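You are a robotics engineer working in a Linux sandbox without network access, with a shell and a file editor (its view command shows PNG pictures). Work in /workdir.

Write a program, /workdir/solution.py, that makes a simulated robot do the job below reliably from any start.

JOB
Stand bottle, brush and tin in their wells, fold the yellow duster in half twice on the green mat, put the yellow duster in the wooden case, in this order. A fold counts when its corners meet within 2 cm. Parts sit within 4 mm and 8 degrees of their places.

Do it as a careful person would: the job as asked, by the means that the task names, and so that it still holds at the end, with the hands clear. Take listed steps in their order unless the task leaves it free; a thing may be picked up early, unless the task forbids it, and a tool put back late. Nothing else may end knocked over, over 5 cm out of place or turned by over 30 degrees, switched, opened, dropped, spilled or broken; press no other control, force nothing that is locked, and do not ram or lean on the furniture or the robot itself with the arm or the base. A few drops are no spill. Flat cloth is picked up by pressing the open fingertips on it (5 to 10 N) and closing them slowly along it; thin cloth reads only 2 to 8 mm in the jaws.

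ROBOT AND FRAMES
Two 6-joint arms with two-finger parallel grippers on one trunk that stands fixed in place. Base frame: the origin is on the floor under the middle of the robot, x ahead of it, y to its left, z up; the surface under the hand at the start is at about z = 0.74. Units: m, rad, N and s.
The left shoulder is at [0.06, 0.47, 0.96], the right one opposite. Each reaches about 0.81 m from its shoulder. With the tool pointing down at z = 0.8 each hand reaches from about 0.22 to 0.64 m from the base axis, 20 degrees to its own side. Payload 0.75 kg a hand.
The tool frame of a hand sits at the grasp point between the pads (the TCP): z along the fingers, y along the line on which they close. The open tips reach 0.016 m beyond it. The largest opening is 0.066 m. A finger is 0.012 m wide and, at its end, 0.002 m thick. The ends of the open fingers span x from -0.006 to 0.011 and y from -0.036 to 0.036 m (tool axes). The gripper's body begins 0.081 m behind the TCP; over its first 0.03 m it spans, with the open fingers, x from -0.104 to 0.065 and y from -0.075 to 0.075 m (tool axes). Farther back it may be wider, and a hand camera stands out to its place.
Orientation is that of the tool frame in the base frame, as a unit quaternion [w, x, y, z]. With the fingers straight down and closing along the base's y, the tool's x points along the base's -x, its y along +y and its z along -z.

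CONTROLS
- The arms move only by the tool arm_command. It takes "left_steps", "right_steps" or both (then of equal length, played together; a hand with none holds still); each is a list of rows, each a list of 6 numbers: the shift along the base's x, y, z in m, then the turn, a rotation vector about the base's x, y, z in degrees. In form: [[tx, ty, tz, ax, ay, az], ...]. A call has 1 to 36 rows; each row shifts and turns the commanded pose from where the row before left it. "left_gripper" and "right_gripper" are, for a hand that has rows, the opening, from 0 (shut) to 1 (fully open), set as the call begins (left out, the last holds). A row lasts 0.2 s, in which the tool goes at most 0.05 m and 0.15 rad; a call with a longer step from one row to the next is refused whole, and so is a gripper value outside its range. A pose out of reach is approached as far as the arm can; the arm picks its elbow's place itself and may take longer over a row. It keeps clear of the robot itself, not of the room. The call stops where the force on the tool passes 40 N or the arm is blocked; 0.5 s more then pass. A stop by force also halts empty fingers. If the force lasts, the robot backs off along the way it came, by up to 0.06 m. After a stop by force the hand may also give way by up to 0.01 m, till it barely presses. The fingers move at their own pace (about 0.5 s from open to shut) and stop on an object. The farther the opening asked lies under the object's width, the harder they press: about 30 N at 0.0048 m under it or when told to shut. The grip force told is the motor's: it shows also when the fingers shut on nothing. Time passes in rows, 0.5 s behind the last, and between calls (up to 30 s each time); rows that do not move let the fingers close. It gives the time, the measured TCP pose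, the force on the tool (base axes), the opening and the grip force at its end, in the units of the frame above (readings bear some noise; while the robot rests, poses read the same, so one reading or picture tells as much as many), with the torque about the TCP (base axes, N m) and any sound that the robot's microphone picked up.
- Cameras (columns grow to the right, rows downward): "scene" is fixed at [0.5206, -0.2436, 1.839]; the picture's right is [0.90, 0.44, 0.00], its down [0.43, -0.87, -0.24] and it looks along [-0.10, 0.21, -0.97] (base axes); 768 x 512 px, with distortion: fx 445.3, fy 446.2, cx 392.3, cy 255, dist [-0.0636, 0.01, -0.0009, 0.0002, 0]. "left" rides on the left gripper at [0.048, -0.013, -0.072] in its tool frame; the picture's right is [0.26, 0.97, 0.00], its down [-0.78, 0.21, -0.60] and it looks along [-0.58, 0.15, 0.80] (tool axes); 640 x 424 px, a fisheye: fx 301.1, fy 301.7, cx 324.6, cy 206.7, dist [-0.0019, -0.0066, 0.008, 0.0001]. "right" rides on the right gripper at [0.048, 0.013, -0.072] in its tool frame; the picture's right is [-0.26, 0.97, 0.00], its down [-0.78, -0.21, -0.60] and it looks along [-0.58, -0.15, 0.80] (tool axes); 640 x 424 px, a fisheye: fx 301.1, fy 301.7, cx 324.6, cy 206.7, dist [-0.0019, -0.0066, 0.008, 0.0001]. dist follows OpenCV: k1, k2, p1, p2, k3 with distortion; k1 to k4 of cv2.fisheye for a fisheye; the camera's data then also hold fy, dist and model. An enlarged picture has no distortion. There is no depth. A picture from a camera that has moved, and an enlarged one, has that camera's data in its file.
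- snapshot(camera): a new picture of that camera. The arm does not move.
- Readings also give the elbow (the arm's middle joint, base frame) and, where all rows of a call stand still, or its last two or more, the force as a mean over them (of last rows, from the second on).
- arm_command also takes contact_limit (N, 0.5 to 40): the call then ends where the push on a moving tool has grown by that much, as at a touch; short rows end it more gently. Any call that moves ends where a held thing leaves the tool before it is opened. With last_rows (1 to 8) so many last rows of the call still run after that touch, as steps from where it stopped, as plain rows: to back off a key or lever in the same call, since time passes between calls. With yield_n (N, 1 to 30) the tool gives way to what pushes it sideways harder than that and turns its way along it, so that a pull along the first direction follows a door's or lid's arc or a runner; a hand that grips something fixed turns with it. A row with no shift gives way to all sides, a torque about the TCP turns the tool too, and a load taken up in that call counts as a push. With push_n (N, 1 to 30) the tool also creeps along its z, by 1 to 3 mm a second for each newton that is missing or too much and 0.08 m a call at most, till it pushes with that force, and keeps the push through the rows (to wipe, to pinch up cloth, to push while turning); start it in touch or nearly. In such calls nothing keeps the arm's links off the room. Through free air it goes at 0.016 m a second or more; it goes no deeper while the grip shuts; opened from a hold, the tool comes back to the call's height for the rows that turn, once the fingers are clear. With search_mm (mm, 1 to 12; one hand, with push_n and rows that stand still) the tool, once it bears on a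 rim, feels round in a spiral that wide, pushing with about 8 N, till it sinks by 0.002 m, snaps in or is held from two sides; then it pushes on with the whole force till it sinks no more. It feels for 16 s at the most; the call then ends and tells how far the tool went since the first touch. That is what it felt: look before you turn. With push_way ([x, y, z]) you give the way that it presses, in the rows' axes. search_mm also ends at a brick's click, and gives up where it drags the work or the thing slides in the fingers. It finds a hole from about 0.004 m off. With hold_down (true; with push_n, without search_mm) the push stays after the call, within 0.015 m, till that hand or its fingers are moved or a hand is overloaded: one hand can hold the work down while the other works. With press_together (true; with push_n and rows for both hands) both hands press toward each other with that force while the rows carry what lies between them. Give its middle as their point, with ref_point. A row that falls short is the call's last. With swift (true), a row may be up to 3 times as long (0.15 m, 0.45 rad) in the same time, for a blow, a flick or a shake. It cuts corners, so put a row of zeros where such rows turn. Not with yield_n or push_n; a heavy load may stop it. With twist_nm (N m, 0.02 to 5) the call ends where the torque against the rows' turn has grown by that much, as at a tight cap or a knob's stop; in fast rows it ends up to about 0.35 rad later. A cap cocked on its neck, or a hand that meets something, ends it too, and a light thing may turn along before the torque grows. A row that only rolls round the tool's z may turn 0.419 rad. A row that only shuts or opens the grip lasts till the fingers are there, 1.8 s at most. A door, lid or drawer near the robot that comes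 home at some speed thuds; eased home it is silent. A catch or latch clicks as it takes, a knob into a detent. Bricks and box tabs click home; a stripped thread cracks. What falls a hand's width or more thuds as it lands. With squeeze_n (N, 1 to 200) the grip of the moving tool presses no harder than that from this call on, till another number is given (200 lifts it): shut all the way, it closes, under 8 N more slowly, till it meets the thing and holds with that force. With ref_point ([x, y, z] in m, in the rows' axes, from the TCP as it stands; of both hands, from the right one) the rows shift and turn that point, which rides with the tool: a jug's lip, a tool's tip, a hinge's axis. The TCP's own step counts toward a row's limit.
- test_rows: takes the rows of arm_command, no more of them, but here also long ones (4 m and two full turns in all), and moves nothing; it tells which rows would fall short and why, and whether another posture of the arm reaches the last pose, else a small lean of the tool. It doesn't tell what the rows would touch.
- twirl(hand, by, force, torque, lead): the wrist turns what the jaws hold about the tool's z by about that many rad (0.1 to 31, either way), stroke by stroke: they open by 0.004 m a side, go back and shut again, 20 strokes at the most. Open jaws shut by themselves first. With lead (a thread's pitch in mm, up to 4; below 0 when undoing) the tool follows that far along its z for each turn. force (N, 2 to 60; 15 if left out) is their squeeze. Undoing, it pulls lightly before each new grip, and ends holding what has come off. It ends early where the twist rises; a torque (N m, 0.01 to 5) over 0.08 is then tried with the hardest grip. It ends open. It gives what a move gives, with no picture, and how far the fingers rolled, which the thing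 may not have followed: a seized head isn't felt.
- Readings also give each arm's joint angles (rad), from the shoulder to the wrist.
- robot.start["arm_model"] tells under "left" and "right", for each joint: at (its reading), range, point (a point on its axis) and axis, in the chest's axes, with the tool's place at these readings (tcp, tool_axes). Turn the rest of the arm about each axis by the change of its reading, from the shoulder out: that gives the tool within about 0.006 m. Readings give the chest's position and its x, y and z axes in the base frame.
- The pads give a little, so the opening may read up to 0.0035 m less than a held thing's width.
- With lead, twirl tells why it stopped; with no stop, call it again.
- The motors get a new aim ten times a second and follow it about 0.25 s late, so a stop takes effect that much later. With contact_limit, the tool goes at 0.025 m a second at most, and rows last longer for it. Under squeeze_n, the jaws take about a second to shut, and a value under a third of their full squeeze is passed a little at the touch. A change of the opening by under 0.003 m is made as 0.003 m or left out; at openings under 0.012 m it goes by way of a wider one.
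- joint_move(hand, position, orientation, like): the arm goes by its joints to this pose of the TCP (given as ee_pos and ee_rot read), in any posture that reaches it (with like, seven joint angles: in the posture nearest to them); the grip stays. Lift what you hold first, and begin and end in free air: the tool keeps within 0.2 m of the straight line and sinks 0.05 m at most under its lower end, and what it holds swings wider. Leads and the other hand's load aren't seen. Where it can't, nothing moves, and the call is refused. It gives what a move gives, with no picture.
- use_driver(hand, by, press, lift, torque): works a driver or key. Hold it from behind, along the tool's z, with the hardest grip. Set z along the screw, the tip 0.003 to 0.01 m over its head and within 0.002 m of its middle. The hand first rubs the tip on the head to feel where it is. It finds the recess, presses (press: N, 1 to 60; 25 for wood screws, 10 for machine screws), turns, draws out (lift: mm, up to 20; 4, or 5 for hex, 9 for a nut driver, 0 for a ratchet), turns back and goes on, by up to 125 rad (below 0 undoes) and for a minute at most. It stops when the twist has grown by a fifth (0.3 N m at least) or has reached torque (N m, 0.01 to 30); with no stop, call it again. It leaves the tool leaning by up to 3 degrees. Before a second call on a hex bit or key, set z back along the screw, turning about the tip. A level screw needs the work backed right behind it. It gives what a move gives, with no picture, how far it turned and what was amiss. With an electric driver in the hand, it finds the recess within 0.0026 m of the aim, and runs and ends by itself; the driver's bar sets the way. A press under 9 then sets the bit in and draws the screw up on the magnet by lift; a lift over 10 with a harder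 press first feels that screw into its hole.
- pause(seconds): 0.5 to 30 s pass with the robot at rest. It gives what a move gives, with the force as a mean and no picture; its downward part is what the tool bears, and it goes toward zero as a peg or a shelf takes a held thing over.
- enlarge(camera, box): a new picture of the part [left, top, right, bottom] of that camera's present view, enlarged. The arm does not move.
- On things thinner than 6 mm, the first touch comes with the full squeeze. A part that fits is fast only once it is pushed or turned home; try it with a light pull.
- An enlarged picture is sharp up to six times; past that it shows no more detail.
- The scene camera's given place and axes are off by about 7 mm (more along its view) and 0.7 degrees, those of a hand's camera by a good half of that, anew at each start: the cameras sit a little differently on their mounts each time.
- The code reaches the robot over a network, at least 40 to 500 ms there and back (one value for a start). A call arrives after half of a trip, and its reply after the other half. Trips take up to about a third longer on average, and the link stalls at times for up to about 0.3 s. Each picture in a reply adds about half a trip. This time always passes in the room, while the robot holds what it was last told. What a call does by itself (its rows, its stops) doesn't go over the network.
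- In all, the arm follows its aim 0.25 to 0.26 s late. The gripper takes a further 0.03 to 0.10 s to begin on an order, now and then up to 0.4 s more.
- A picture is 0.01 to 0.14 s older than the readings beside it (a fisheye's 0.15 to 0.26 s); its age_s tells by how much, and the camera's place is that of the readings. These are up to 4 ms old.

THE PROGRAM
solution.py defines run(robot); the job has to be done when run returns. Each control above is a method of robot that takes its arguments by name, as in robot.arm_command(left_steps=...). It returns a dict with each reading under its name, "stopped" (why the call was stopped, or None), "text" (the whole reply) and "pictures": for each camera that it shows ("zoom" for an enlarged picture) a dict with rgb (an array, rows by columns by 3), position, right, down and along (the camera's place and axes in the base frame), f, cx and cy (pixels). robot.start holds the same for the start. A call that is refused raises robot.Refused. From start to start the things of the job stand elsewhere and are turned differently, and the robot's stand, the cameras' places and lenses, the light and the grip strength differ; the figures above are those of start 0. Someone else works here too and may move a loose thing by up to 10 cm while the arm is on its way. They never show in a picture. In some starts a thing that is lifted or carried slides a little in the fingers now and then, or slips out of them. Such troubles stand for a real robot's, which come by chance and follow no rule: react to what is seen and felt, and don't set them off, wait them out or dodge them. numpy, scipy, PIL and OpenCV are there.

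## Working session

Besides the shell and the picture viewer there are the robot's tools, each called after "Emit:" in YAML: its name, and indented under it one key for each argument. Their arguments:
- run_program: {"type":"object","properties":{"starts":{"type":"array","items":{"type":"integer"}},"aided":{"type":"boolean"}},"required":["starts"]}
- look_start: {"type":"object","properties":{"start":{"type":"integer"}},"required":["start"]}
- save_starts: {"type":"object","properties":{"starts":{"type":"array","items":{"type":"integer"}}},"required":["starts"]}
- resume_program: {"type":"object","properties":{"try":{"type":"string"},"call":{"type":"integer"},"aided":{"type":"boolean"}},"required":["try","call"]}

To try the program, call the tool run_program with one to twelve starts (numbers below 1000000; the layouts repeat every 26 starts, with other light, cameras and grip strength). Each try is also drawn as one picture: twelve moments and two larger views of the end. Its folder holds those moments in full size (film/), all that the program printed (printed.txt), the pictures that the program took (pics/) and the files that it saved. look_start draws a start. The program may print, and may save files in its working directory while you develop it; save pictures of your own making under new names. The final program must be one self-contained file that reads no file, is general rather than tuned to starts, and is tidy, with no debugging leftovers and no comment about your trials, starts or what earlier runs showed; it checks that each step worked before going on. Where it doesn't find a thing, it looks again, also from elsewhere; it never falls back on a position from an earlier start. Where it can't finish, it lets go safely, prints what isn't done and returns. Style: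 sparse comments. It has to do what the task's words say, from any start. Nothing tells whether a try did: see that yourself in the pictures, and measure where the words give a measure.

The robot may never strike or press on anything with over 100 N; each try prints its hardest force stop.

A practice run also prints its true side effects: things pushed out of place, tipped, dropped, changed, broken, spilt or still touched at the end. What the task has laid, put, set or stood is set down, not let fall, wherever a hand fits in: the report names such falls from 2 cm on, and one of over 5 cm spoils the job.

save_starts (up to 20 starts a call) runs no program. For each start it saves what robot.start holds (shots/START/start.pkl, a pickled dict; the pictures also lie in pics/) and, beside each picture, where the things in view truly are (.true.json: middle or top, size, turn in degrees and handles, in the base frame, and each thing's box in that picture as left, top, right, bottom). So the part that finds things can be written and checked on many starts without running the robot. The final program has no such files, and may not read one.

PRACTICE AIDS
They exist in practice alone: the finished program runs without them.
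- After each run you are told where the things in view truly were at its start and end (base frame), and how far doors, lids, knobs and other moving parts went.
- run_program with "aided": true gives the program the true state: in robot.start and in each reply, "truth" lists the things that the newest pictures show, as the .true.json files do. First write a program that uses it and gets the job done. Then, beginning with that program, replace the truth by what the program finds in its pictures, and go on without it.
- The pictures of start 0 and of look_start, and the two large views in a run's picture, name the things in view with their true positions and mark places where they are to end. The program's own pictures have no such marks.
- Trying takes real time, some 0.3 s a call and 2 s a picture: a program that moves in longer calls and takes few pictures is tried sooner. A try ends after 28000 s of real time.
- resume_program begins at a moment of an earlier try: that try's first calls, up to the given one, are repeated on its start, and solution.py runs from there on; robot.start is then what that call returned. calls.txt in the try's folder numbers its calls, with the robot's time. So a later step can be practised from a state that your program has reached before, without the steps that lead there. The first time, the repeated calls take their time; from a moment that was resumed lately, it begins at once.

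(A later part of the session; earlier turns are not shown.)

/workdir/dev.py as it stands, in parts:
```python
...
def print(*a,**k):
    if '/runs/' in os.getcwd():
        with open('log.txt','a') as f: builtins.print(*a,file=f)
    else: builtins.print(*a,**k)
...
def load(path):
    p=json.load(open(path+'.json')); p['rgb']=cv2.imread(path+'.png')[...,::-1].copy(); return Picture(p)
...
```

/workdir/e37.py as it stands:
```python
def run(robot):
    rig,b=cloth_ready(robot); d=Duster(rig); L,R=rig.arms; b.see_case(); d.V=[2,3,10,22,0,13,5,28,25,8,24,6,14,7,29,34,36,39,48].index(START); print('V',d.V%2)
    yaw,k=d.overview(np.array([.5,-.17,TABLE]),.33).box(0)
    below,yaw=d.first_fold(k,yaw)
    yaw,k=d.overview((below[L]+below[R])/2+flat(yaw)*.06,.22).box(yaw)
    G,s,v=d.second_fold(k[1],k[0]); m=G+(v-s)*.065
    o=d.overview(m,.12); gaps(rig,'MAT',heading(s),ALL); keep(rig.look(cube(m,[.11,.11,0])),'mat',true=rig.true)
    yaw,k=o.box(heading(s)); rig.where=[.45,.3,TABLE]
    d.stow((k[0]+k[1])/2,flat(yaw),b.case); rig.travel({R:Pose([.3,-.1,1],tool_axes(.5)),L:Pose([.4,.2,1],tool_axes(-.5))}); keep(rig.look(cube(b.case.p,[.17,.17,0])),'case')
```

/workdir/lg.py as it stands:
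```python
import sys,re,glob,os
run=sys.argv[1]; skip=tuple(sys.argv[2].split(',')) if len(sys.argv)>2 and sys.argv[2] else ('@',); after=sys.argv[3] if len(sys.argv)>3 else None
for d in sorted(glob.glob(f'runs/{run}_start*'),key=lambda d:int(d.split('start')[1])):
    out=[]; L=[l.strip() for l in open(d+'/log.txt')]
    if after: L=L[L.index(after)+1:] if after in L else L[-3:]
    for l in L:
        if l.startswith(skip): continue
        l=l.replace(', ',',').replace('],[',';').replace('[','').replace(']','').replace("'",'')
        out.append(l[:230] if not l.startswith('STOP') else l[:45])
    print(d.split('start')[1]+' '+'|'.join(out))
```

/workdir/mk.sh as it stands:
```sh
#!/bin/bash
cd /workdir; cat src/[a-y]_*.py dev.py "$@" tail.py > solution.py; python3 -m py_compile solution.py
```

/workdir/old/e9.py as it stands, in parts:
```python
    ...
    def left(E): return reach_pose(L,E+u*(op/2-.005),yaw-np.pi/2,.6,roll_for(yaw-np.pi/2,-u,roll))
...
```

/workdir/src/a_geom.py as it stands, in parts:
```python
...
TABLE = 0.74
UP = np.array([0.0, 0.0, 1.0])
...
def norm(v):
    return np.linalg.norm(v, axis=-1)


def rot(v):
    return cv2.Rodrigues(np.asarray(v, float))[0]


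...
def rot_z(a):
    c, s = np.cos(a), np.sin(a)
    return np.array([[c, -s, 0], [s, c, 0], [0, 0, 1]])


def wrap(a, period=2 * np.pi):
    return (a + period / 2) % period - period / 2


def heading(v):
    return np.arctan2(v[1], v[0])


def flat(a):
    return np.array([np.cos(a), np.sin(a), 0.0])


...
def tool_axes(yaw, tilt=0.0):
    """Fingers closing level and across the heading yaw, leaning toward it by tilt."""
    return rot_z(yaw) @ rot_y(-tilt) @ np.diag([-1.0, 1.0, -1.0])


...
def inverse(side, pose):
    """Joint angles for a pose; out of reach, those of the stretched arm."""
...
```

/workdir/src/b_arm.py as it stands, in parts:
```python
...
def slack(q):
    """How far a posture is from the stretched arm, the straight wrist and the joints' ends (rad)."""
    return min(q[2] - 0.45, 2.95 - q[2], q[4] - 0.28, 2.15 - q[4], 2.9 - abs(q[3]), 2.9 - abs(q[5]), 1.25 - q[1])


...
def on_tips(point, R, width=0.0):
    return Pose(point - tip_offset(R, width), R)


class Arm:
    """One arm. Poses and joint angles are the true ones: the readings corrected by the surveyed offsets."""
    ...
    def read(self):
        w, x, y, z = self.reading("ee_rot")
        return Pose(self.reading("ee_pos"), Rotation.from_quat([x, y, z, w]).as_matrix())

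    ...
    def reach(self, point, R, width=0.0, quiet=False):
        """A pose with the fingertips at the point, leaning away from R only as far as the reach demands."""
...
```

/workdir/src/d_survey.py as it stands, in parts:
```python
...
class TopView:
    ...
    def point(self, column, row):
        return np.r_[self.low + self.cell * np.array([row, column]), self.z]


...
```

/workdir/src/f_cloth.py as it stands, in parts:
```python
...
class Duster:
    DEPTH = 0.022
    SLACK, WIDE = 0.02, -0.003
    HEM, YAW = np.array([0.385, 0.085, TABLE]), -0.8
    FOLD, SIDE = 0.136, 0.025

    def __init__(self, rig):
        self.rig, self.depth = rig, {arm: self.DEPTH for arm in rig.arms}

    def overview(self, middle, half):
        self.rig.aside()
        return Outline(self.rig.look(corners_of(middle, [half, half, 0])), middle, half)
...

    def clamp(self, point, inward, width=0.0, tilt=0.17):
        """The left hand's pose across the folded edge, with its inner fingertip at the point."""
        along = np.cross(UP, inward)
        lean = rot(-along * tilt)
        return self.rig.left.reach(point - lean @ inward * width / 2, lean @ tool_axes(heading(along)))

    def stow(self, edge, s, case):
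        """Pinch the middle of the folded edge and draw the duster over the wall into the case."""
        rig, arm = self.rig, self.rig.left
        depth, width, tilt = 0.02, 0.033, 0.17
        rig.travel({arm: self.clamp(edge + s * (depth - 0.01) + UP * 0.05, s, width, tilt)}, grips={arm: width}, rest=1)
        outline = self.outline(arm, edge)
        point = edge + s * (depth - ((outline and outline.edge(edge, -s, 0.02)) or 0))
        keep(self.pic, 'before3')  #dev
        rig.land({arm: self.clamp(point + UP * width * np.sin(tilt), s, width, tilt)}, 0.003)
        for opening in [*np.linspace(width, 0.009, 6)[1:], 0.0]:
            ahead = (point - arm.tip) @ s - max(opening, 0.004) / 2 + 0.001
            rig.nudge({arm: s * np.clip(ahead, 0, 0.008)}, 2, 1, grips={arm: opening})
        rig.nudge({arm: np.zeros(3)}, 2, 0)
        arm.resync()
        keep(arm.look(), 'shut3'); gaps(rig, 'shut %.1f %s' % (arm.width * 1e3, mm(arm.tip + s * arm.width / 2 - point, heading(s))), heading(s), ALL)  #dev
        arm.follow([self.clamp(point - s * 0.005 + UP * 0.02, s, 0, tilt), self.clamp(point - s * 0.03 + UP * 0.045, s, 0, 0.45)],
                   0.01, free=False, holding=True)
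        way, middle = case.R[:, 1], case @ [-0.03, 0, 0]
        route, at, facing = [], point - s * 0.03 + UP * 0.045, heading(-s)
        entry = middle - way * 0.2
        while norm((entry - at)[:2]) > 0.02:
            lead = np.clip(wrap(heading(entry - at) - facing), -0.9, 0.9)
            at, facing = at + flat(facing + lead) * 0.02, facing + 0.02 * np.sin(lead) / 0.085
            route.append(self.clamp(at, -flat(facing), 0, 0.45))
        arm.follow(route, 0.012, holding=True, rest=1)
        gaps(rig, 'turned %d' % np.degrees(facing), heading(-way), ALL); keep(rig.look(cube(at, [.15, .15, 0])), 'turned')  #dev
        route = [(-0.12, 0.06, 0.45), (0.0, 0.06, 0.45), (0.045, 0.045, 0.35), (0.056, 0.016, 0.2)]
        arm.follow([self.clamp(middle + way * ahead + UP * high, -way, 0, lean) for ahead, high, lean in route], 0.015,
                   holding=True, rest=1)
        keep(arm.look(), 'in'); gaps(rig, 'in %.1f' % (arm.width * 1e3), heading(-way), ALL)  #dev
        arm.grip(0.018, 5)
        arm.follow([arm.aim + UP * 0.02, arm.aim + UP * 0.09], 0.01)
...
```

```bash
cd /workdir && python3 -c "
import pickle; d=pickle.load(open('shots/0/start.pkl','rb')); m=d['arm_model']['left']; print([j['range'] for j in m['joints']] if 'joints' in m else m)"; cat src/g_wells.py
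```

```text
{'at': [0.69272, 0.06929, 0.0, 1.43937, -0.0007, 1.64445, 0.69028], 'range': [[-3.05433, 3.05433], [-1.81514, 1.22173], [0.0, 0.0], [0.03491, 3.10669], [-3.05433, 3.05433], [-1.8326, 2.19911], [-3.05433, 3.05433]], 'point': [[0.06, 0.47, -0.0481], [0.06, 0.47, 0.0], [0.06, 0.47, 0.0], [0.1217, 0.4188, 0.2952], [0.2753, 0.2913, 0.3076], [0.3521, 0.2276, 0.3138], [0.3512, 0.2284, 0.2091]], 'axis': [[0.0, 0.0, -1.0], [0.6386, 0.7695, 0.0], [0.0, 0.0, 0.0], [0.6386, 0.7695, 0.0], [-0.7681, 0.6374, -0.0621], [0.6386, 0.7696, 0.0008], [0.0083, -0.0079, 0.9999]], 'slides': [False, False, False, False, False, False, False], 'tcp': [0.3505, 0.2292, 0.1141], 'tool_axes': [[-1.0, 0.0015, 0.0075], [0.0016, 1.0, 0.0079], [-0.0075, 0.0079, -0.9999]]}


# ---------------------------------------------------------------- the case and its wells

AREA = np.array([[0.17, -0.3, TABLE], [0.82, 0.66, TABLE]])
CASE_BOX = corners_of([0, 0, CASE_HIGH / 2], np.r_[CASE_HALF, CASE_HIGH / 2])
HIGH, HOVER = TABLE + 0.165, INSERT_TOP - FLOOR + 0.006


class Slipped(Trouble):
    pass


class Bench:
    """Where the case and the parts are, and how the left hand moves them."""

    def __init__(self, rig, case):
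        self.rig, self.arm, self.case, self.parts = rig, rig.left, case, all_parts()
        self.cloth = []

    def solids(self, but=None):
        return case_solids(self.case) + [p.solid for p in self.parts if p is not but and p.pose is not None]

    def set_case(self, pose):
        self.case = Pose(at_height(pose.p, TABLE), rot_z(pose.yaw))
        for part in self.parts:
            if part.seated:
                part.pose = self.case @ part.well

    def fit_case(self, pic, guess, spread, held=None):
        filled = [part for part in self.parts if part.seated or part is held]
        for part in filled:
            cover(pic, part.hull(guess @ part.well) if part.seated else part.hull(part.pose))
        return fit_shape(pic, lambda eye: case_shape(eye, [p.name for p in filled if p.seated]), guess, spread, pic.hidden)

    def see_case(self, guess=None):
        """Find the case again from above."""
        self.rig.park()
        for _ in range(3):
            guess = guess or self.case
            pic = self.rig.look(guess @ corners_of([0, 0, 0.015], [0.17, 0.145, 0.015]))
            fit = self.fit_case(pic, guess, level_spread(0.012, 0.1))
            print('case %.2f' % fit.share, mm(fit.pose.p - guess.p)[:2], '%.1f' % np.degrees(fit.pose.yaw))  #dev
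            if fit.share > 0.45:
                return self.set_case(fit.pose)
            guess = find_case(self.rig)
        raise Trouble("the case is not in sight")

    def locate(self, parts):
        """Find loose parts from above; failing that, with the hand's camera from several places."""
        rig, arm = self.rig, self.arm
        rig.park()
        for part in parts:
            part.pose = None
        for view in [None] + [(x, y) for y in (0.25, 0.45, 0.05) for x in (0.3, 0.52)]:
            if view is None:
                pic, (low, high) = rig.look(), AREA
            else:
                point = np.array([*view, TABLE + 0.2])
                rig.travel({arm: arm.reach(point, tool_axes(heading(point - SHOULDER[arm.side])))},
                           grips={arm: FULL_OPEN}, rest=1)
                pic, low, high = arm.look(), np.maximum(point - 0.2, AREA[0]), np.minimum(point + 0.25, AREA[1])
            closer = None if view else lambda pose: rig.look(corners_of(pose.p + UP * 0.04, 0.06))
            keep(pic, f'locate{view}')  #dev
            cover(pic, self.case @ CASE_BOX)
            for part in self.parts:
                if part.pose is not None:
                    cover(pic, part.hull(part.pose))
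                elif part in parts:
                    part.pose = part.find(pic, low, high, closer)
                    (view or not part.pose) and print('found', part.name, view, part.pose and mm(part.pose.p)[:2])  #dev
            if all(part.pose is not None for part in parts):
                return
        raise Trouble("not found: " + ", ".join(part.name for part in parts if part.pose is None))

    def ease(self, poses, width, solids):
        """Over 1 where the poses are well in reach and leave the hand room."""
        free = min(slack(inverse(self.arm.side, pose)) for pose in poses)
        return free - 1 if free < 0 else min(free / 0.15, room(poses, hand_points(width), solids) / 0.008, 1.5)

    def plan(self, part, goal):
        """One grasp that suits both places: the part's pose at each, and the hand's on it."""
        solids, plans = self.solids(part), []
        for tilt in np.radians([0, 8, 16, 24, 32, 40, -8, -16]):
            hand, ends = part.grasp(tilt), []
            for place, width in ((part.pose, part.width + 0.02), (goal, part.width + 0.002)):
                options = []
                for turn in part.turns():
                    pose = place @ turn @ hand
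                    way = UP if place is goal else -pose.R[:, 2]
                    ease = self.ease([pose + way * d for d in (0, 0.02, 0.05)], width, solids)
                    options.append((ease - 0.08 * abs(inverse(self.arm.side, pose)[5]), place @ turn))
                ends.append(max(options, key=lambda option: option[0]))
            eases = sorted(ease for ease, _ in ends)
            plans.append((eases[0] + 0.3 * eases[1] - 0.8 * abs(tilt), eases[0], ends[0][1], ends[1][1], hand))
        best = max(plans, key=lambda plan: plan[0])
        print(part.name, '%.1f/%.0f' % (best[1], np.degrees(np.arcsin(best[4].R[0, 2]))))  #dev
        return best[1:]

    def sight(self, part, near, shift):
        """The standing part as the hand's camera sees it, or None."""
        pic = self.arm.look()
        fit = part.fit(pic, near, np.hstack([np.diag(level_spread(shift, 8 * shift)), sway(pic, near, 0.003, 0.006)]))
        self.n = getattr(self, 'n', 0) + 1; keep(pic, f'{part.name}{self.n:02d}_see', near=(near.p, near.R))  #dev
        (fit.share < .5 or norm(fit.pose.p - near.p) > .007) and print('see %.2f' % fit.share, mm(fit.pose.p - near.p, near.yaw))  #dev
        if fit.share < 0.42 or fit.count < 20:
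            return None
        middle = fit.pose @ (UP * part.hold)
        return Pose(middle - UP * part.hold, near.R if part.round else rot_z(fit.pose.yaw))

    def take(self, part, goal):
        """Pick the part up. Returns its pose at the goal and the hand's pose on it."""
        rig, arm = self.rig, self.arm
        opening = min(part.width + 0.024, FULL_OPEN)
        for _ in range(5):
            _, place, to, hand = self.plan(part, goal)
            back = -(place @ hand).R[:, 2]
            above = back * (HIGH - (place @ hand).p[2]) / back[2]
            rig.travel({arm: place @ hand + above}, grips={arm: FULL_OPEN}, rest=1)
            seen = self.sight(part, place, 0.007)
            if seen is not None and norm(seen.p - place.p) < 0.025:
                place = Pose(at_height(seen.p, TABLE), seen.R)
                arm.follow([place @ hand + back * (part.height + 0.035 - part.hold)], 0.025, rest=1)
                seen = self.sight(part, place, 0.003)
            if seen is not None and norm(seen.p - place.p) < 0.015:
                place = seen
                arm.follow([place @ hand + back * (part.height + 0.025 - part.hold), place @ hand], 0.012,
                           grips={arm: opening}, rest=1)
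                place = self.sight(part, place, 0.001) or place
                rig.settle({arm: place @ hand}, 0.003, 1)
                arm.grip(0, 5)
                print('shut %.1f' % (arm.width * 1e3), mm(arm.pose.p - (place @ hand).p, place.yaw))  #dev
                if -0.005 < arm.width - part.width < 0.002:
                    shift = (place.inv() @ arm.pose.p - hand.p) * [1, 0, 1]
                    return to, hand + shift
                arm.grip(opening, 3)
            arm.follow([arm.aim + back * (HIGH - arm.aim.p[2]) / back[2]], 0.02)
            self.locate([part])
        raise Trouble(f"the {part.name} could not be picked up")

    def glide(self, poses, step, **options):
        """Straight lines for the hand, which turns the way its joints allow."""
        arm, path = self.arm, []
        arm.rebase()
        start, q = arm.aim.p, arm.q
        for pose in poses:
            goal = inverse(arm.side, pose)
            n = int(max(norm(pose.p - start) / step, np.abs(goal - q).max() / 0.13)) + 1
            path += [inverse(arm.side, Pose(start + (pose.p - start) * t, forward(arm.side, q + (goal - q) * t).R))
                     for t in np.linspace(0, 1, n + 1)[1:]]
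            start, q = pose.p, goal
        return self.rig.play({arm: path}, **options)

    def check_hold(self, part):
        if self.arm.width < part.width - 0.008:
            raise Slipped(f"the {part.name} slipped out of the hand")

    def carry(self, part, to, hand, least):
        """Bring the part over its goal on the lowest way that has room."""
        arm, start, end, solids = self.arm, self.arm.pose, to @ hand, self.solids(part)
        points = np.vstack([hand_points(part.width), hand.inv() @ part.points])
        a, b = (inverse(arm.side, pose) for pose in (start, end))
        turned = forward(arm.side, (a + b) / 2).R
        ways = []
        for height in np.arange(least, 0.125, 0.02):
            z = TABLE + hand.p[2] + height
            for aside in (0, 0.06, -0.06, 0.11, -0.11):
                via = (start.p + end.p) / 2 + np.cross(UP, unit(end.p - start.p)) * aside
                way = [Pose(at_height(p, z), R) for p, R in ((start.p, start.R), (via, turned), (end.p, end.R))]
                if slack(inverse(arm.side, way[1])) > 0.02 or not aside:
                    gap = room([p.toward(q, t) for p, q in zip(way, way[1:]) for t in np.linspace(0.1, 0.9, 9)], points, solids)
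                    ways.append((min(gap, 0.013) - 0.05 * height - 0.005 * abs(aside), way))
        way = max(ways, key=lambda option: option[0])[1]
        self.rig.lift([arm], way[0].p[2] - start.p[2], holding=True)
        self.check_hold(part)
        self.glide(way[1:], 0.025, holding=True, rest=1)
        print('carried', mm(way[0].p - start.p)[2], '%.1f' % (arm.width * 1e3))  #dev
        self.check_hold(part)

    def in_hand(self, part, pic, hand):
        """The hand's pose on the held part: between the jaws it can only slide and swivel."""
        pose, (x, y, z) = pic.tool @ hand.inv(), pic.tool.R.T
        turn = lambda axis: np.r_[np.cross(axis, pose.p - pic.tool.p), axis]
        spread = np.array([np.r_[x * 0.003, 0, 0, 0], np.r_[y * 0.0007, 0, 0, 0], np.r_[z * 0.004, 0, 0, 0],
                           turn(x) * 0.004, turn(y) * 0.1, turn(z) * 0.006]).T
        fit = part.fit(pic, pose, spread)
        self.share = fit.share  #dev
        return fit.pose.inv() @ pic.tool if fit.share > 0.45 else hand

    def release(self, part, gap):
        arm = self.arm
        arm.grip(part.width + gap, 4)
        arm.q = arm.joints
        arm.follow([arm.aim + UP * 0.004, arm.aim + UP * 0.025], 0.008, free=False)
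        back = -arm.aim.R[:, 2]
        arm.follow([arm.aim + back * (part.height + 0.01 - part.hold)], 0.02, grips={arm: FULL_OPEN}, rest=1)

    def rise(self):
        self.arm.follow([Pose(at_height(self.arm.aim.p, max(HIGH, self.arm.aim.p[2])), self.arm.aim.R)])

    def put_aside(self, part, spot):
        arm = self.arm
        to, hand = self.take(part, Pose(spot))
        self.carry(part, to, hand, 0.02)
        hand = self.in_hand(part, arm.look(), hand)
        arm.follow([to @ hand + UP * 0.01, to @ hand - UP * 0.001], 0.008, holding=True, rest=1)
        self.release(part, 0.012)
        self.rise()
        part.pose = to

    def over_well(self, part, case, hand):
        """From one picture: the case, the hand's pose on the part, and the part's pose in its well."""
        self.check_hold(part)
        pic = self.arm.look()
        self.n += 1; keep(pic, f'{part.name}{self.n:02d}_over', case=(case.p, case.R), hand=(hand.p, hand.R))  #dev
        hand = self.in_hand(part, pic, hand)
        part.pose = pic.tool @ hand.inv()
        well = case @ part.well
        spread = np.hstack([sway(pic, case, 0.003, 0.006), np.diag(level_spread(0.003, 0.01))])
        spread[:3, -1] = 0.02 * np.cross(UP, case.p - well.p)
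        spread[5, -1] = 0.02
        fit = self.fit_case(pic, case, spread, part)
        self.info = '%.1f/%.1f/%d' % (self.share, fit.share, fit.count)  #dev
        case = fit.pose if fit.share > 0.4 and fit.count > 25 else case
        return case, hand, part.like(case @ part.well, part.pose)

    def corner_first(self, part, seat, hand):
        """Dip the tilted part's low corner into the well, walk it to the wall in light touches, and set it upright."""
        arm, way = self.arm, self.case.R @ unit(np.array([-1.0, -1.0, 0]))

        def held(tilt, shift, depth):
            R = rot(np.cross(UP, way) * tilt) @ seat.R
            height = INSERT_TOP - FLOOR - depth - (part.points @ R.T)[:, 2].min()
            return Pose(seat.p + way * shift + UP * height, R) @ hand

        depth = -0.004
        self.depth = []  #dev
        arm.rebase()
        for shift in np.linspace(-0.005, 0.005, 5):
            deeper = np.clip(depth + 0.007, 0.008, 0.016)
            arm.follow([held(0.22, shift, depth - 0.0015), held(0.22, shift, deeper)], 0.004, free=False, holding=True)
            depth = deeper + arm.aim.p[2] - arm.pose.p[2]
            self.depth.append(round(depth * 1e3))  #dev
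            arm.q = arm.joints
        arm.follow([held(0.22, 0.004, depth - 0.001), held(0.08, 0.003, depth - 0.001), held(0, 0.001, depth),
                    held(0, 0, max(depth + 0.003, 0.014))], 0.003, free=False, holding=True, rest=1)

    def insert(self, part):
        arm = self.arm
        to, hand = self.take(part, self.case @ part.well)
        self.carry(part, to, hand, 0.04)
        case, hand, seat = self.over_well(part, self.case, hand)
        for _ in range(4):
            for _ in range(3):
                self.glide([seat @ hand + UP * HOVER], 0.01, holding=True, rest=1)
                case, hand, seat = self.over_well(part, case, hand)
                if norm(seat.p + UP * HOVER - part.pose.p) < 0.005:
                    break
            t0 = mm(seat.p - part.pose.p),  #dev
            self.corner_first(part, seat, hand)
            case, hand, seat = self.over_well(part, case, hand)
            miss = seat.inv() @ part.pose
            print(*t0, self.depth, '>', mm(miss.p), '%.0f' % np.degrees(miss.lean))  #dev
            if miss.p[2] < 0.0045 and miss.lean < 0.09:
                break
            self.rig.lift([arm], 0.03, holding=True)
        self.release(part, 0.005)
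        part.seated = True
        self.set_case(self.case)
        self.rise()

    def swept(self, goal, points):
        return np.min([Solid(self.case.toward(goal, t), CASE_HALF, 1).distance(points) for t in np.linspace(0, 1, 12)], 0)

    def in_the_way(self, goal):
        gaps = [(part, *(self.swept(g, part.pose @ part.points).min() for g in (goal, self.case)))
                for part in self.parts if not part.seated]
        return [part for part, gap, now in gaps if gap < min(0.03, now - 0.004)]

    def working_place(self):
        """A place for the case with all wells in easy reach and few parts in the way."""
        places = [Pose([x, y, TABLE]) for x in np.arange(0.36, self.case.p[0] + 0.02, 0.02)
                  for y in np.arange(self.case.p[1], 0.4, 0.02)]
        return min(places, key=lambda place: len(self.in_the_way(place)) + 2 * norm(place.p - self.case.p)
                   + 30 * max(0, norm((place @ self.parts[-1].well.p - SHOULDER[self.arm.side])[:2]) - 0.595))

    def free_spot(self, part, goal):
        spots = np.array([[x, y, TABLE] for x in np.arange(0.3, 0.56, 0.02) for y in np.arange(0.15, 0.6, 0.02)])
        gap = np.min([self.swept(goal, spots)] + [p.solid.distance(spots) for p in self.parts if p is not part], 0)
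        return spots[(norm(spots - part.pose.p) + 10 * (0.085 - gap).clip(0)).argmin()]

    def slide(self, goal):
        """Slide the case along the table by its wall."""
        rig, arm = self.rig, self.arm
        way, opening, options = unit(goal.p - self.case.p), 0.03, []
        loose = [p.solid for p in self.parts if not p.seated]
        inside = [p.solid for p in self.parts if p.seated] + self.cloth
        for point, along, _ in zip(*rectangle(CASE_HALF - WALL / 2, 0.014, 0.015, 0.025)):
            for facing_way in (along, -along) if point[0] < INSERT_X - 0.02 else ():
                poses = [arm.reach(place @ point, tool_axes(place.yaw + heading(facing_way)), quiet=True)
                         for place in (self.case.toward(goal, t) for t in np.linspace(0, 1, 6))]
                ease = min(self.ease(poses, opening, loose), self.ease(poses[:1], opening, inside))
                lever = abs(np.cross(self.case.R @ point, way)[2])
                lean = max(np.arccos(-pose.R[2, 2]) for pose in poses)
                options.append((min(ease, 1) - 6 * lever - 2 * lean - 0.05 * abs(inverse(arm.side, poses[0])[5]), poses))
        poses = max(options, key=lambda option: option[0])[1]
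        rig.travel({arm: Pose(at_height(poses[0].p, HIGH), poses[0].R)}, grips={arm: FULL_OPEN})
        arm.follow([poses[0] + UP * 0.06], rest=1)
        pic = arm.look()
        fit = self.fit_case(pic, self.case, sway(pic, self.case, 0.005, 0.012))
        print('wall %.2f' % fit.share, mm((fit.pose @ self.case.inv() @ poses[0]).p - poses[0].p), mm(self.case.inv() @ poses[0].p)[:2])  #dev
        if fit.share < 0.4:
            self.rise()
            return self.see_case()
        shift = fit.pose @ (self.case.inv() @ poses[0].p) - poses[0].p
        poses = [pose + shift * [1, 1, 0] for pose in poses]
        arm.follow([poses[0] + UP * 0.03, poses[0]], 0.015, grips={arm: opening}, rest=1)
        arm.grip(0, 4)
        if 0.002 < arm.width < 0.011:
            arm.follow(poses[1:], 0.012, free=False, rest=1)
            for _ in range(2):
                rig.nudge({arm: (poses[-1].p - arm.pose.p) * [1, 1, 0]})
        before, after = (Pose(pose.p * [1, 1, 0], rot_z(heading(pose.R[:, 1]))) for pose in (poses[0], arm.pose))
        arm.grip(0.02, 3)
        rig.lift([arm], 0.04)
        self.rise()
        self.see_case(after @ before.inv() @ self.case)
```

```bash
cd /workdir && cat > t22.py <<'E'
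exec(open('base.py').read())
def cl(p,inward,tilt,lam,sg):
    inward=flat(inward); al=np.cross(UP,inward); R=rot(inward*lam)@rot(-al*tilt)@tool_axes(heading(sg*al)); q=inverse('left',on_tips(np.array(p),R)); return q
for yaw,M in [(-.8,(.45,.04)),(-.95,(.46,.07)),(-1.05,(.47,.09))]:
    print(yaw,[ (lam,)+tuple(cl((*M,.74),yaw+np.pi/2,.17,lam,1)[[2,4,5]].round(2).tolist()) for lam in (-.5,-.25,0,.25,.5)])
for P,h in [((.37,.57),90),((.37,.46),90),((.35,.47),110),((.33,.52),110),((.33,.48),120)]:
    print(P,h,[ (lam,)+tuple(cl((*P,.76),np.radians(h+180),.25,lam,-1)[[2,4,5]].round(2).tolist()) for lam in (-.5,-.25,0,.25,.5)])
E
python3 t22.py
```

```text
-0.8 [(-0.5, 1.51, 0.42, 2.5), (-0.25, 1.23, 0.81, 2.85), (0, 0.79, 1.28, 2.99), (0.25, 0.2, 1.81, 3.09), (0.5, 0.2, 2.03, 3.13)]
-0.95 [(-0.5, 1.63, 0.28, 2.86), (-0.25, 1.37, 0.7, 3.08), (0, 1.0, 1.14, -3.12), (0.25, 0.2, 1.78, -3.01), (0.5, 0.2, 2.0, -2.97)]
-1.05 [(-0.5, 1.67, 0.23, -2.99), (-0.25, 1.43, 0.64, -3.02), (0, 1.1, 1.07, -2.99), (0.25, 0.54, 1.59, -2.92), (0.5, 0.2, 1.97, -2.84)]
(0.37, 0.57) 90 [(-0.5, 1.74, 1.31, -2.81), (-0.25, 1.94, 1.03, -2.67), (0, 2.14, 0.75, -2.42), (0.25, 2.31, 0.54, -1.94), (0.5, 2.46, 0.5, -1.14)]
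(0.37, 0.46) 90 [(-0.5, 1.85, 1.23, -2.98), (-0.25, 2.06, 0.93, -2.86), (0, 2.27, 0.63, -2.64), (0.25, 2.46, 0.36, -2.08), (0.5, 2.62, 0.39, -0.87)]
(0.35, 0.47) 110 [(-0.5, 2.01, 1.11, -3.1), (-0.25, 2.21, 0.81, -3.01), (0, 2.4, 0.5, -2.84), (0.25, 2.59, 0.21, -2.12), (0.5, 2.75, 0.39, -0.53)]
(0.33, 0.52) 110 [(-0.5, 2.03, 1.13, -3.01), (-0.25, 2.23, 0.84, -2.89), (0, 2.42, 0.54, -2.67), (0.25, 2.61, 0.28, -1.94), (0.5, 2.78, 0.43, -0.61)]
(0.33, 0.48) 120 [(-0.5, 2.13, 1.03, -3.12), (-0.25, 2.32, 0.74, -3.05), (0, 2.5, 0.43, -2.89), (0.25, 2.67, 0.14, -1.91), (0.5, 2.82, 0.44, -0.42)]
```

```bash
cd /workdir && python3 - <<'E'
s=open('src/b_arm.py').read()
s=s.replace("2.9 - abs(q[3]), 2.9 - abs(q[5])","2.9 - abs(q[3]), 3.0 - abs(q[5])")
open('src/b_arm.py','w').write(s)
s=open('src/f_cloth.py').read()
s=s.replace("np.array([0.385, 0.085, TABLE]), -0.8","np.array([0.402, 0.103, TABLE]), -0.95")
a=s.index('    def clamp('); b=s.index('    def stow(')
s=s[:a]+'''    def clamp(self, point, inward, width=0.0, tilt=0.17):
        """The left hand's pose across the folded edge, with its inner fingertip at the point."""
        for skew in np.arange(0, 0.7, 0.02):
            across = rot_z(-skew) @ inward
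            lean = rot(np.cross(across, UP) * tilt)
            tips, axes = point - lean @ across * width / 2, lean @ tool_axes(heading(across) + np.pi / 2)
            if -2.8 < inverse("left", on_tips(tips, axes))[5] < 2:
                break
        return self.rig.left.reach(tips, axes)

'''+s[b:]
s=s.replace("self.clamp(point - s * 0.03 + UP * 0.045, s, 0, 0.45)],","self.clamp(point - s * 0.025 + UP * 0.04, s, 0, 0.3)],")
s=s.replace("route, at, facing = [], point - s * 0.03 + UP * 0.045, heading(-s)","route, at, facing = [], point - s * 0.025 + UP * 0.04, heading(-s)")
s=s.replace("route.append(self.clamp(at, -flat(facing), 0, 0.45))","route.append(self.clamp(at, -flat(facing), 0, 0.3))")
open('src/f_cloth.py','w').write(s)
E
./mk.sh e37.py; cat > t22.py <<'E'
exec(open('base.py').read())
class A: pass
a=A(); a.side='left'; a.reach=lambda *x,**k: Arm.reach(a,*x,**k)
r=A(); r.left=a; r.arms=[]; d=Duster(r)
s=flat(-.95+np.pi/2); point=np.array([.47,.035,.74]); print(inverse('left',d.clamp(point,s,.033)))
at,facing=point-s*.025+UP*.04,heading(-s); entry=np.array([.37,.32,.74])
while norm((entry - at)[:2]) > 0.02:
    lead = np.clip(wrap(heading(entry - at) - facing), -0.9, 0.9)
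    at, facing = at + flat(facing + lead) * 0.02, facing + 0.02 * np.sin(lead) / 0.085
    if int(at[1]*1e3)%3==0: print(at,round(np.degrees(facing)),inverse('left',d.clamp(at,-flat(facing),0,.3)))
for y,t in [(.4,.45),(.52,.45),(.576,.2)]: print(inverse('left',d.clamp(np.array([.37,y,.79]),flat(-np.pi/2),0,t)))
E
python3 t22.py
```

```text
[-0.8934  1.0558  0.8753  0.1706  1.1467 -2.7903]
[0.3726 0.0788 0.78  ] -197 [-0.9702  0.5854  1.6747  0.3015  0.6657 -2.458 ]
[0.3617 0.1171 0.78  ] -218 [-0.8856  0.4742  1.8882  0.1352  0.4896 -1.8972]
[0.3635 0.177  0.78  ] -246 [-0.6938  0.3925  2.0425 -0.3012  0.4535 -0.8609]
[0.3653 0.217  0.78  ] -257 [-0.5741  0.3601  2.1029 -0.4407  0.4999 -0.4369]
[0.368  0.2769 0.78  ] -265 [-0.3991  0.3222  2.1731 -0.5121  0.5649 -0.0545]
[ 0.0758  0.289   2.2445 -0.6754  0.7667  0.6075]
[ 0.4301  0.3538  2.1246 -0.5158  0.9299  0.7981]
[ 0.4433  0.3125  2.1095 -0.2476  0.8218  0.6216]
```

Emit:
run_program:
  starts: [2,3,10,22,0,13,5,28]
  aided: true

```text
start 2: the program ran to its end; ended at 174 s after 116 calls; force stops 2, the hardest at 40 N; side effects: none; picture: runs/079_start2/film.png
truly, at the start (base frame, m): fluid bottle middle [0.62, 0.411, 0.782], turned -1.0 degrees; record brush middle [0.516, 0.405, 0.759], turned -2.0 degrees; putty tin middle [0.314, 0.382, 0.757], turned -145.0 degrees; yellow duster middle [0.555, -0.097, 0.74], its own corners [[0.384, 0.004, 0.741], [0.474, -0.271, 0.741], [0.717, -0.196, 0.741], [0.627, 0.078, 0.743]], 100% lying open; green mat top [0.435, 0.07, 0.74], turned 90.0 degrees; wooden case top [0.496, 0.21, 0.745], turned -90.0 degrees
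truly, at the end (base frame, m): fluid bottle middle [0.621, 0.438, 0.782], turned -38.0 degrees; record brush middle [0.421, 0.641, 0.759], turned 0.0 degrees; putty tin middle [0.246, 0.419, 0.757], turned -34.0 degrees; yellow duster middle [0.375, 0.524, 0.749], its own corners [[0.441, 0.457, 0.747], [0.447, 0.466, 0.753], [0.454, 0.486, 0.748], [0.434, 0.458, 0.746]], 28% lying open; green mat top [0.435, 0.07, 0.74], turned 90.0 degrees; wooden case top [0.367, 0.521, 0.745], turned -90.0 degrees; wooden case middle [0.396, 0.521, 0.755], turned -90.0 degrees; scrap tray middle [0.49, -0.4, 0.752], turned -90.0 degrees

start 3: the program ran to its end; ended at 198 s after 119 calls; force stops 2, the hardest at 40 N; side effects: none; picture: runs/079_start3/film.png
truly, at the start (base frame, m): fluid bottle middle [0.598, 0.371, 0.782], turned 158.0 degrees; record brush middle [0.685, 0.352, 0.759], turned 141.0 degrees; putty tin middle [0.308, 0.308, 0.757], turned 151.0 degrees; yellow duster middle [0.498, -0.175, 0.74], its own corners [[0.372, -0.02, 0.741], [0.362, -0.309, 0.741], [0.615, -0.323, 0.741], [0.625, -0.035, 0.743]], 100% lying open; green mat top [0.435, 0.02, 0.74], turned 90.0 degrees; wooden case top [0.496, 0.16, 0.745], turned -90.0 degrees
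truly, at the end (base frame, m): fluid bottle middle [0.584, 0.5, 0.782], turned 40.0 degrees; record brush middle [0.685, 0.352, 0.759], turned 141.0 degrees; putty tin middle [0.269, 0.329, 0.757], turned -153.0 degrees; yellow duster middle [0.373, 0.521, 0.749], its own corners [[0.432, 0.45, 0.75], [0.445, 0.463, 0.752], [0.45, 0.479, 0.746], [0.432, 0.456, 0.746]], 28% lying open; green mat top [0.435, 0.02, 0.74], turned 90.0 degrees; wooden case top [0.366, 0.52, 0.745], turned -91.0 degrees; wooden case middle [0.395, 0.519, 0.755], turned -91.0 degrees

start 10: the program ran to its end; ended at 195 s after 115 calls; force stops 1, the hardest at 40 N; side effects: none; picture: runs/079_start10/film.png
truly, at the start (base frame, m): fluid bottle middle [0.644, 0.43, 0.782], turned 54.0 degrees; record brush middle [0.479, 0.422, 0.759], turned 15.0 degrees; putty tin middle [0.575, 0.385, 0.757], turned -39.0 degrees; yellow duster middle [0.55, -0.104, 0.74], its own corners [[0.44, 0.063, 0.741], [0.401, -0.224, 0.741], [0.651, -0.264, 0.741], [0.691, 0.022, 0.743]], 100% lying open; green mat top [0.435, 0.07, 0.74], turned 90.0 degrees; wooden case top [0.496, 0.21, 0.745], turned -90.0 degrees; wooden case middle [0.525, 0.21, 0.755], turned -90.0 degrees
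truly, at the end (base frame, m): fluid bottle middle [0.644, 0.43, 0.782], turned 54.0 degrees; record brush middle [0.405, 0.65, 0.759], turned -21.0 degrees; putty tin middle [0.537, 0.636, 0.757], turned 164.0 degrees; yellow duster middle [0.386, 0.5, 0.749], its own corners [[0.455, 0.426, 0.75], [0.444, 0.428, 0.76], [0.467, 0.487, 0.746], [0.444, 0.433, 0.746]], 30% lying open; green mat top [0.435, 0.07, 0.74], turned 90.0 degrees; wooden case top [0.373, 0.516, 0.745], turned -92.0 degrees; wooden case middle [0.402, 0.515, 0.755], turned -92.0 degrees; scrap tray middle [0.49, -0.4, 0.752], turned -90.0 degrees

start 22: the program ran to its end; ended at 184 s after 117 calls; force stops 1, the hardest at 40 N; side effects: none; picture: runs/079_start22/film.png
truly, at the start (base frame, m): fluid bottle middle [0.701, 0.239, 0.782], turned -169.0 degrees; record brush middle [0.372, 0.361, 0.759], turned 133.0 degrees; putty tin middle [0.455, 0.34, 0.757], turned 44.0 degrees; yellow duster middle [0.549, -0.145, 0.74], its own corners [[0.435, 0.018, 0.741], [0.403, -0.27, 0.741], [0.655, -0.303, 0.741], [0.686, -0.015, 0.743]], 100% lying open; green mat top [0.435, 0.02, 0.74], turned 90.0 degrees; wooden case top [0.496, 0.16, 0.745], turned -90.0 degrees; wooden case middle [0.525, 0.16, 0.755], turned -90.0 degrees
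truly, at the end (base frame, m): fluid bottle middle [0.701, 0.239, 0.782], turned -169.0 degrees; record brush middle [0.255, 0.589, 0.759], turned -100.0 degrees; putty tin middle [0.366, 0.667, 0.757], turned 7.0 degrees; yellow duster middle [0.378, 0.515, 0.749], its own corners [[0.438, 0.439, 0.749], [0.44, 0.447, 0.759], [0.444, 0.464, 0.758], [0.439, 0.452, 0.746]], 27% lying open; green mat top [0.435, 0.02, 0.74], turned 90.0 degrees; wooden case top [0.375, 0.519, 0.745], turned -92.0 degrees; wooden case middle [0.404, 0.518, 0.755], turned -92.0 degrees

start 0: the program ran to its end; ended at 204 s after 116 calls; force stops 1, the hardest at 40 N; side effects: none; picture: runs/079_start0/film.png
truly, at the start (base frame, m): fluid bottle middle [0.514, 0.292, 0.782], turned -84.0 degrees; record brush middle [0.303, 0.301, 0.759], turned 68.0 degrees; putty tin middle [0.591, 0.306, 0.757], turned -131.0 degrees; yellow duster middle [0.525, -0.204, 0.74], its own corners [[0.407, -0.043, 0.741], [0.382, -0.331, 0.741], [0.634, -0.359, 0.741], [0.659, -0.071, 0.743]], 100% lying open; green mat top [0.435, -0.03, 0.74], turned 90.0 degrees; wooden case top [0.496, 0.11, 0.745], turned -90.0 degrees; wooden case middle [0.525, 0.11, 0.755], turned -90.0 degrees
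truly, at the end (base frame, m): fluid bottle middle [0.464, 0.649, 0.782], turned 42.0 degrees; record brush middle [0.262, 0.329, 0.759], turned 100.0 degrees; putty tin middle [0.569, 0.532, 0.757], turned 90.0 degrees; yellow duster middle [0.37, 0.527, 0.75], its own corners [[0.45, 0.48, 0.755], [0.45, 0.482, 0.758], [0.448, 0.498, 0.755], [0.439, 0.471, 0.746]], 27% lying open; green mat top [0.435, -0.03, 0.74], turned 90.0 degrees; wooden case top [0.354, 0.529, 0.745], turned -91.0 degrees; wooden case middle [0.383, 0.529, 0.755], turned -91.0 degrees

start 13: the program ran to its end; ended at 105 s after 50 calls; force stops 1, the hardest at 40 N; side effects: none; picture: runs/079_start13/film.png
truly, at the start (base frame, m): fluid bottle middle [0.661, 0.303, 0.782], turned -94.0 degrees; record brush middle [0.467, 0.367, 0.759], turned -27.0 degrees; putty tin middle [0.346, 0.286, 0.757], turned -169.0 degrees; yellow duster middle [0.499, -0.167, 0.74], its own corners [[0.367, -0.018, 0.741], [0.369, -0.307, 0.741], [0.622, -0.31, 0.741], [0.62, -0.021, 0.743]], 100% lying open; green mat top [0.435, 0.02, 0.74], turned 90.0 degrees; wooden case top [0.496, 0.16, 0.745], turned -90.0 degrees; wooden case middle [0.525, 0.16, 0.755], turned -90.0 degrees
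truly, at the end (base frame, m): fluid bottle middle [0.661, 0.303, 0.782], turned -94.0 degrees; record brush middle [0.383, 0.658, 0.759], turned -22.0 degrees; putty tin middle [0.277, 0.323, 0.757], turned -57.0 degrees; yellow duster middle [0.442, -0.259, 0.746], its own corners [[0.388, -0.183, 0.744], [0.379, -0.384, 0.753], [0.307, -0.327, 0.741], [0.466, -0.086, 0.741]], 55% lying open; green mat top [0.435, 0.02, 0.74], turned 90.0 degrees; wooden case top [0.371, 0.516, 0.745], turned -91.0 degrees; switch spacer middle [0.475, -0.618, 0.807], turned -90.0 degrees; switch spacer middle [0.475, -0.618, 0.783], turned -90.0 degrees; scrap tray middle [0.49, -0.45, 0.752], turned -90.0 degrees; green wafer middle [0.475, -0.65, 0.795], turned -90.0 degrees; switch spacer middle [0.475, -0.682, 0.807], turned -90.0 degrees; selector base middle [0.475, -0.65, 0.8], turned -90.0 degrees; switch spacer middle [0.475, -0.682, 0.783], turned -90.0 degrees; burnt wafer middle [0.61, -0.66, 0.743], turned -98.0 degrees; new wafer middle [0.45, -0.845, 0.765], turned -90.0 degrees

start 5: the program ran to its end; ended at 226 s after 116 calls; force stops 1, the hardest at 40 N; side effects: none; picture: runs/079_start5/film.png
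truly, at the start (base frame, m): fluid bottle middle [0.699, 0.239, 0.782], turned 128.0 degrees; record brush middle [0.219, 0.2, 0.759], turned -72.0 degrees; putty tin middle [0.565, 0.284, 0.757], turned -22.0 degrees; yellow duster middle [0.568, -0.205, 0.74], its own corners [[0.402, -0.096, 0.741], [0.479, -0.374, 0.741], [0.725, -0.312, 0.741], [0.648, -0.034, 0.743]], 100% lying open; green mat top [0.435, -0.03, 0.74], turned 90.0 degrees; wooden case top [0.496, 0.11, 0.745], turned -90.0 degrees; wooden case middle [0.525, 0.11, 0.755], turned -90.0 degrees
truly, at the end (base frame, m): fluid bottle middle [0.699, 0.239, 0.782], turned 128.0 degrees; record brush middle [0.219, 0.2, 0.759], turned -72.0 degrees; putty tin middle [0.521, 0.642, 0.757], turned 174.0 degrees; yellow duster middle [0.402, 0.524, 0.75], its own corners [[0.47, 0.49, 0.754], [0.496, 0.485, 0.771], [0.49, 0.504, 0.769], [0.463, 0.488, 0.746]], 31% lying open; green mat top [0.435, -0.03, 0.74], turned 90.0 degrees; wooden case top [0.374, 0.52, 0.745], turned -91.0 degrees; wooden case middle [0.403, 0.52, 0.755], turned -91.0 degrees

start 28: the program ran to its end; ended at 172 s after 115 calls; force stops 1, the hardest at 40 N; side effects: none; picture: runs/079_start28/film.png
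truly, at the start (base frame, m): fluid bottle middle [0.62, 0.411, 0.782], turned -1.0 degrees; record brush middle [0.516, 0.405, 0.759], turned -2.0 degrees; putty tin middle [0.314, 0.382, 0.757], turned -145.0 degrees; yellow duster middle [0.555, -0.097, 0.74], its own corners [[0.384, 0.004, 0.741], [0.474, -0.27, 0.741], [0.717, -0.196, 0.741], [0.627, 0.078, 0.743]], 100% lying open; green mat top [0.435, 0.07, 0.74], turned 90.0 degrees; wooden case top [0.496, 0.21, 0.745], turned -90.0 degrees; wooden case middle [0.525, 0.21, 0.755], turned -90.0 degrees
truly, at the end (base frame, m): fluid bottle middle [0.619, 0.441, 0.782], turned -40.0 degrees; record brush middle [0.419, 0.642, 0.759], turned 0.0 degrees; putty tin middle [0.246, 0.417, 0.757], turned -40.0 degrees; yellow duster middle [0.377, 0.526, 0.749], its own corners [[0.442, 0.463, 0.747], [0.456, 0.473, 0.751], [0.459, 0.494, 0.746], [0.434, 0.462, 0.746]], 29% lying open; green mat top [0.435, 0.07, 0.74], turned 90.0 degrees; wooden case top [0.366, 0.521, 0.745], turned -90.0 degrees; wooden case middle [0.395, 0.522, 0.755], turned -90.0 degrees; scrap tray middle [0.49, -0.4, 0.752], turned -90.0 degrees
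```

```bash
cd /workdir; python3 lg.py 079 wall,case,at,off,h1,moved,land,astride,scoop,in,G,stair,up2,dep
```

```text
0 V 0|STOP row 1 (right hand): the force on the too|below 0.028 0 -52 22 0 17,3;11,2|e1 6,0,14;-5,14,0|own -13,13 -6,2|held 0,6,11;-30,-30,45;-24,-25,47 max 46/62|tip -25,-28,30 Cm -5,1|e2 0,5,11;-2,0,21;-6,-4,19 max 11/21|MAT 1,9,5;-2,8,10;-6,2,8 max 10/13|shut 1.9 -2,1,2 4,7,5;0,7,9;-7,4,8 max 11/12|turned -265 2,9,5;-1,8,7;-8,2,8 max 12/13|CASE -9,11,9;-11,11,12;-27,8,9 max 28/30|43,-45
2 V 0|STOP row 1 (right hand): the force on the too|below 0.028 0 -63 18 2 6,2;-2,-2|e1 3,1,5;-3,12,6|STOP row 1 (left hand): the force on the tool|own False -22,10|held 7,2,6;-28,-29,49;-20,-22,47 max 47/64|tip -26,-29,30 Cm -22,10|e2 7,2,6;-3,4,16;-6,-3,10 max 14/17|MAT 8,2,1;-3,9,5;-7,4,6 max 15/16|shut 2.7 2,2,2 9,0,1;0,9,4;-5,5,5 max 16/16|turned -268 10,3,1;-1,8,5;-13,10,5 max 24/24|CASE 1,7,1;-8,13,7;-28,20,2 max 34/34|33,-62
3 V 1|STOP row 1 (right hand): the force on the too|below 0.022 -0.015 -61 24 -6 0,5;10,7|e1 4,1,9;2,11,5|STOP row 1 (left hand): the force on the tool|own False -16,8|held 8,-3,8;-28,-24,55;-21,-19,55 max 42/66|tip -28,-28,42 Cm -16,8|e2 8,-5,8;-3,6,15;-6,0,12 max 15/17|MAT 8,-3,3;-5,12,2;-9,10,4 max 22/22|shut 8.3 3,0,1 9,-2,4;-2,13,1;-7,13,3 max 22/22|turned -261 10,1,4;-7,12,2;-17,12,2 max 29/29|CASE 6,0,4;-7,13,6;-23,18,0 max 34/34|34,-63
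5 V 0|STOP row 1 (right hand): the force on the too|below 0.028 0 -54 -10 1 1,-3;0,-3|e1 -4,-7,11;-9,11,5|own False -15,8|held -3,5,11;-26,-19,49;-17,-15,45 max 33/59|tip -26,-28,31 Cm -15,7|e2 -1,5,10;9,31,1;2,14,17 max 32/32|MAT -1,7,3;9,36,7;3,21,2 max 37/38|shut 2.4 0,3,3 5,5,3;21,31,7;12,20,2 max 37/38|turned -284 3,6,4;9,36,5;0,24,5 max 37/38|CASE -2,7,8;2,33,25;-17,27,23 max 33/42|62,-30
10 V 0|below 0.028 0 -56 26 3 -5,9;-3,3|e1 -3,-1,7;-7,12,0|STOP row 1 (left hand): the force on the tool|own -7,3 -7,2|held 4,11,5;-29,-29,50;-21,-21,45 max 53/69|tip -25,-28,32 Cm -7,2|e2 4,10,6;0,-4,19;-12,-9,12 max 25/26|MAT 4,12,4;1,2,12;-13,-4,8 max 23/23|shut 1.9 1,2,2 7,11,4;5,2,12;-20,7,9 max 28/28|turned -267 3,12,5;4,1,14;-46,9,3 max 51/52|CASE 7,11,4;5,0,14;-54,22,0 max 63/65|45,-87
13 V 1|STOP row 1 (right hand): the force on the too|below 0.028 0 -58 20 1 0,5;1,2|e1 -24,-27,3;12,6,67|out of reach left  0.407 -0.183  0.74  0.007947593923310015|EXC Trouble(a corner of the duster is not where it was seen) (run,1779),(second_fold,1299),(take_layers,1272)
22 V 1|below 0.022 -0.015 -62 18 -1 -4,0;2,1|e1 4,1,6;5,15,4|STOP row 1 (left hand): the force on the tool|own False -8,4|held 8,0,7;-25,-26,53;-20,-23,62 max 43/69|tip -24,-27,46 Cm -8,4|e2 7,0,8;-1,-5,24;0,-8,19 max 10/25|MAT 9,0,3;1,5,13;0,-1,8 max 9/14|shut 5.0 5,1,2 12,-2,3;5,4,12;0,-1,9 max 12/14|turned -264 12,1,3;4,5,10;-7,1,10 max 19/20|CASE 13,-1,3;5,1,13;-12,5,12 max 26/27|40,-67
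28 V 1|STOP row 1 (right hand): the force on the too|below 0.028 0 -56 23 2 3,3;-2,0|e1 -2,-7,4;12,1,1|own False -9,5|held 0,4,4;-28,-25,51;-21,-17,58 max 41/64|tip -27,-25,43 Cm -9,5|e2 -1,5,1;4,21,10;-9,13,7 max 21/23|MAT 0,7,0;3,24,4;-11,20,4 max 25/25|shut 3.0 4,1,2 2,6,1;2,22,4;-12,19,4 max 22/23|turned -266 0,6,1;-10,20,5;-28,20,3 max 34/35|CASE -1,8,1;-11,22,5;-32,25,0 max 41/41|32,-60
```

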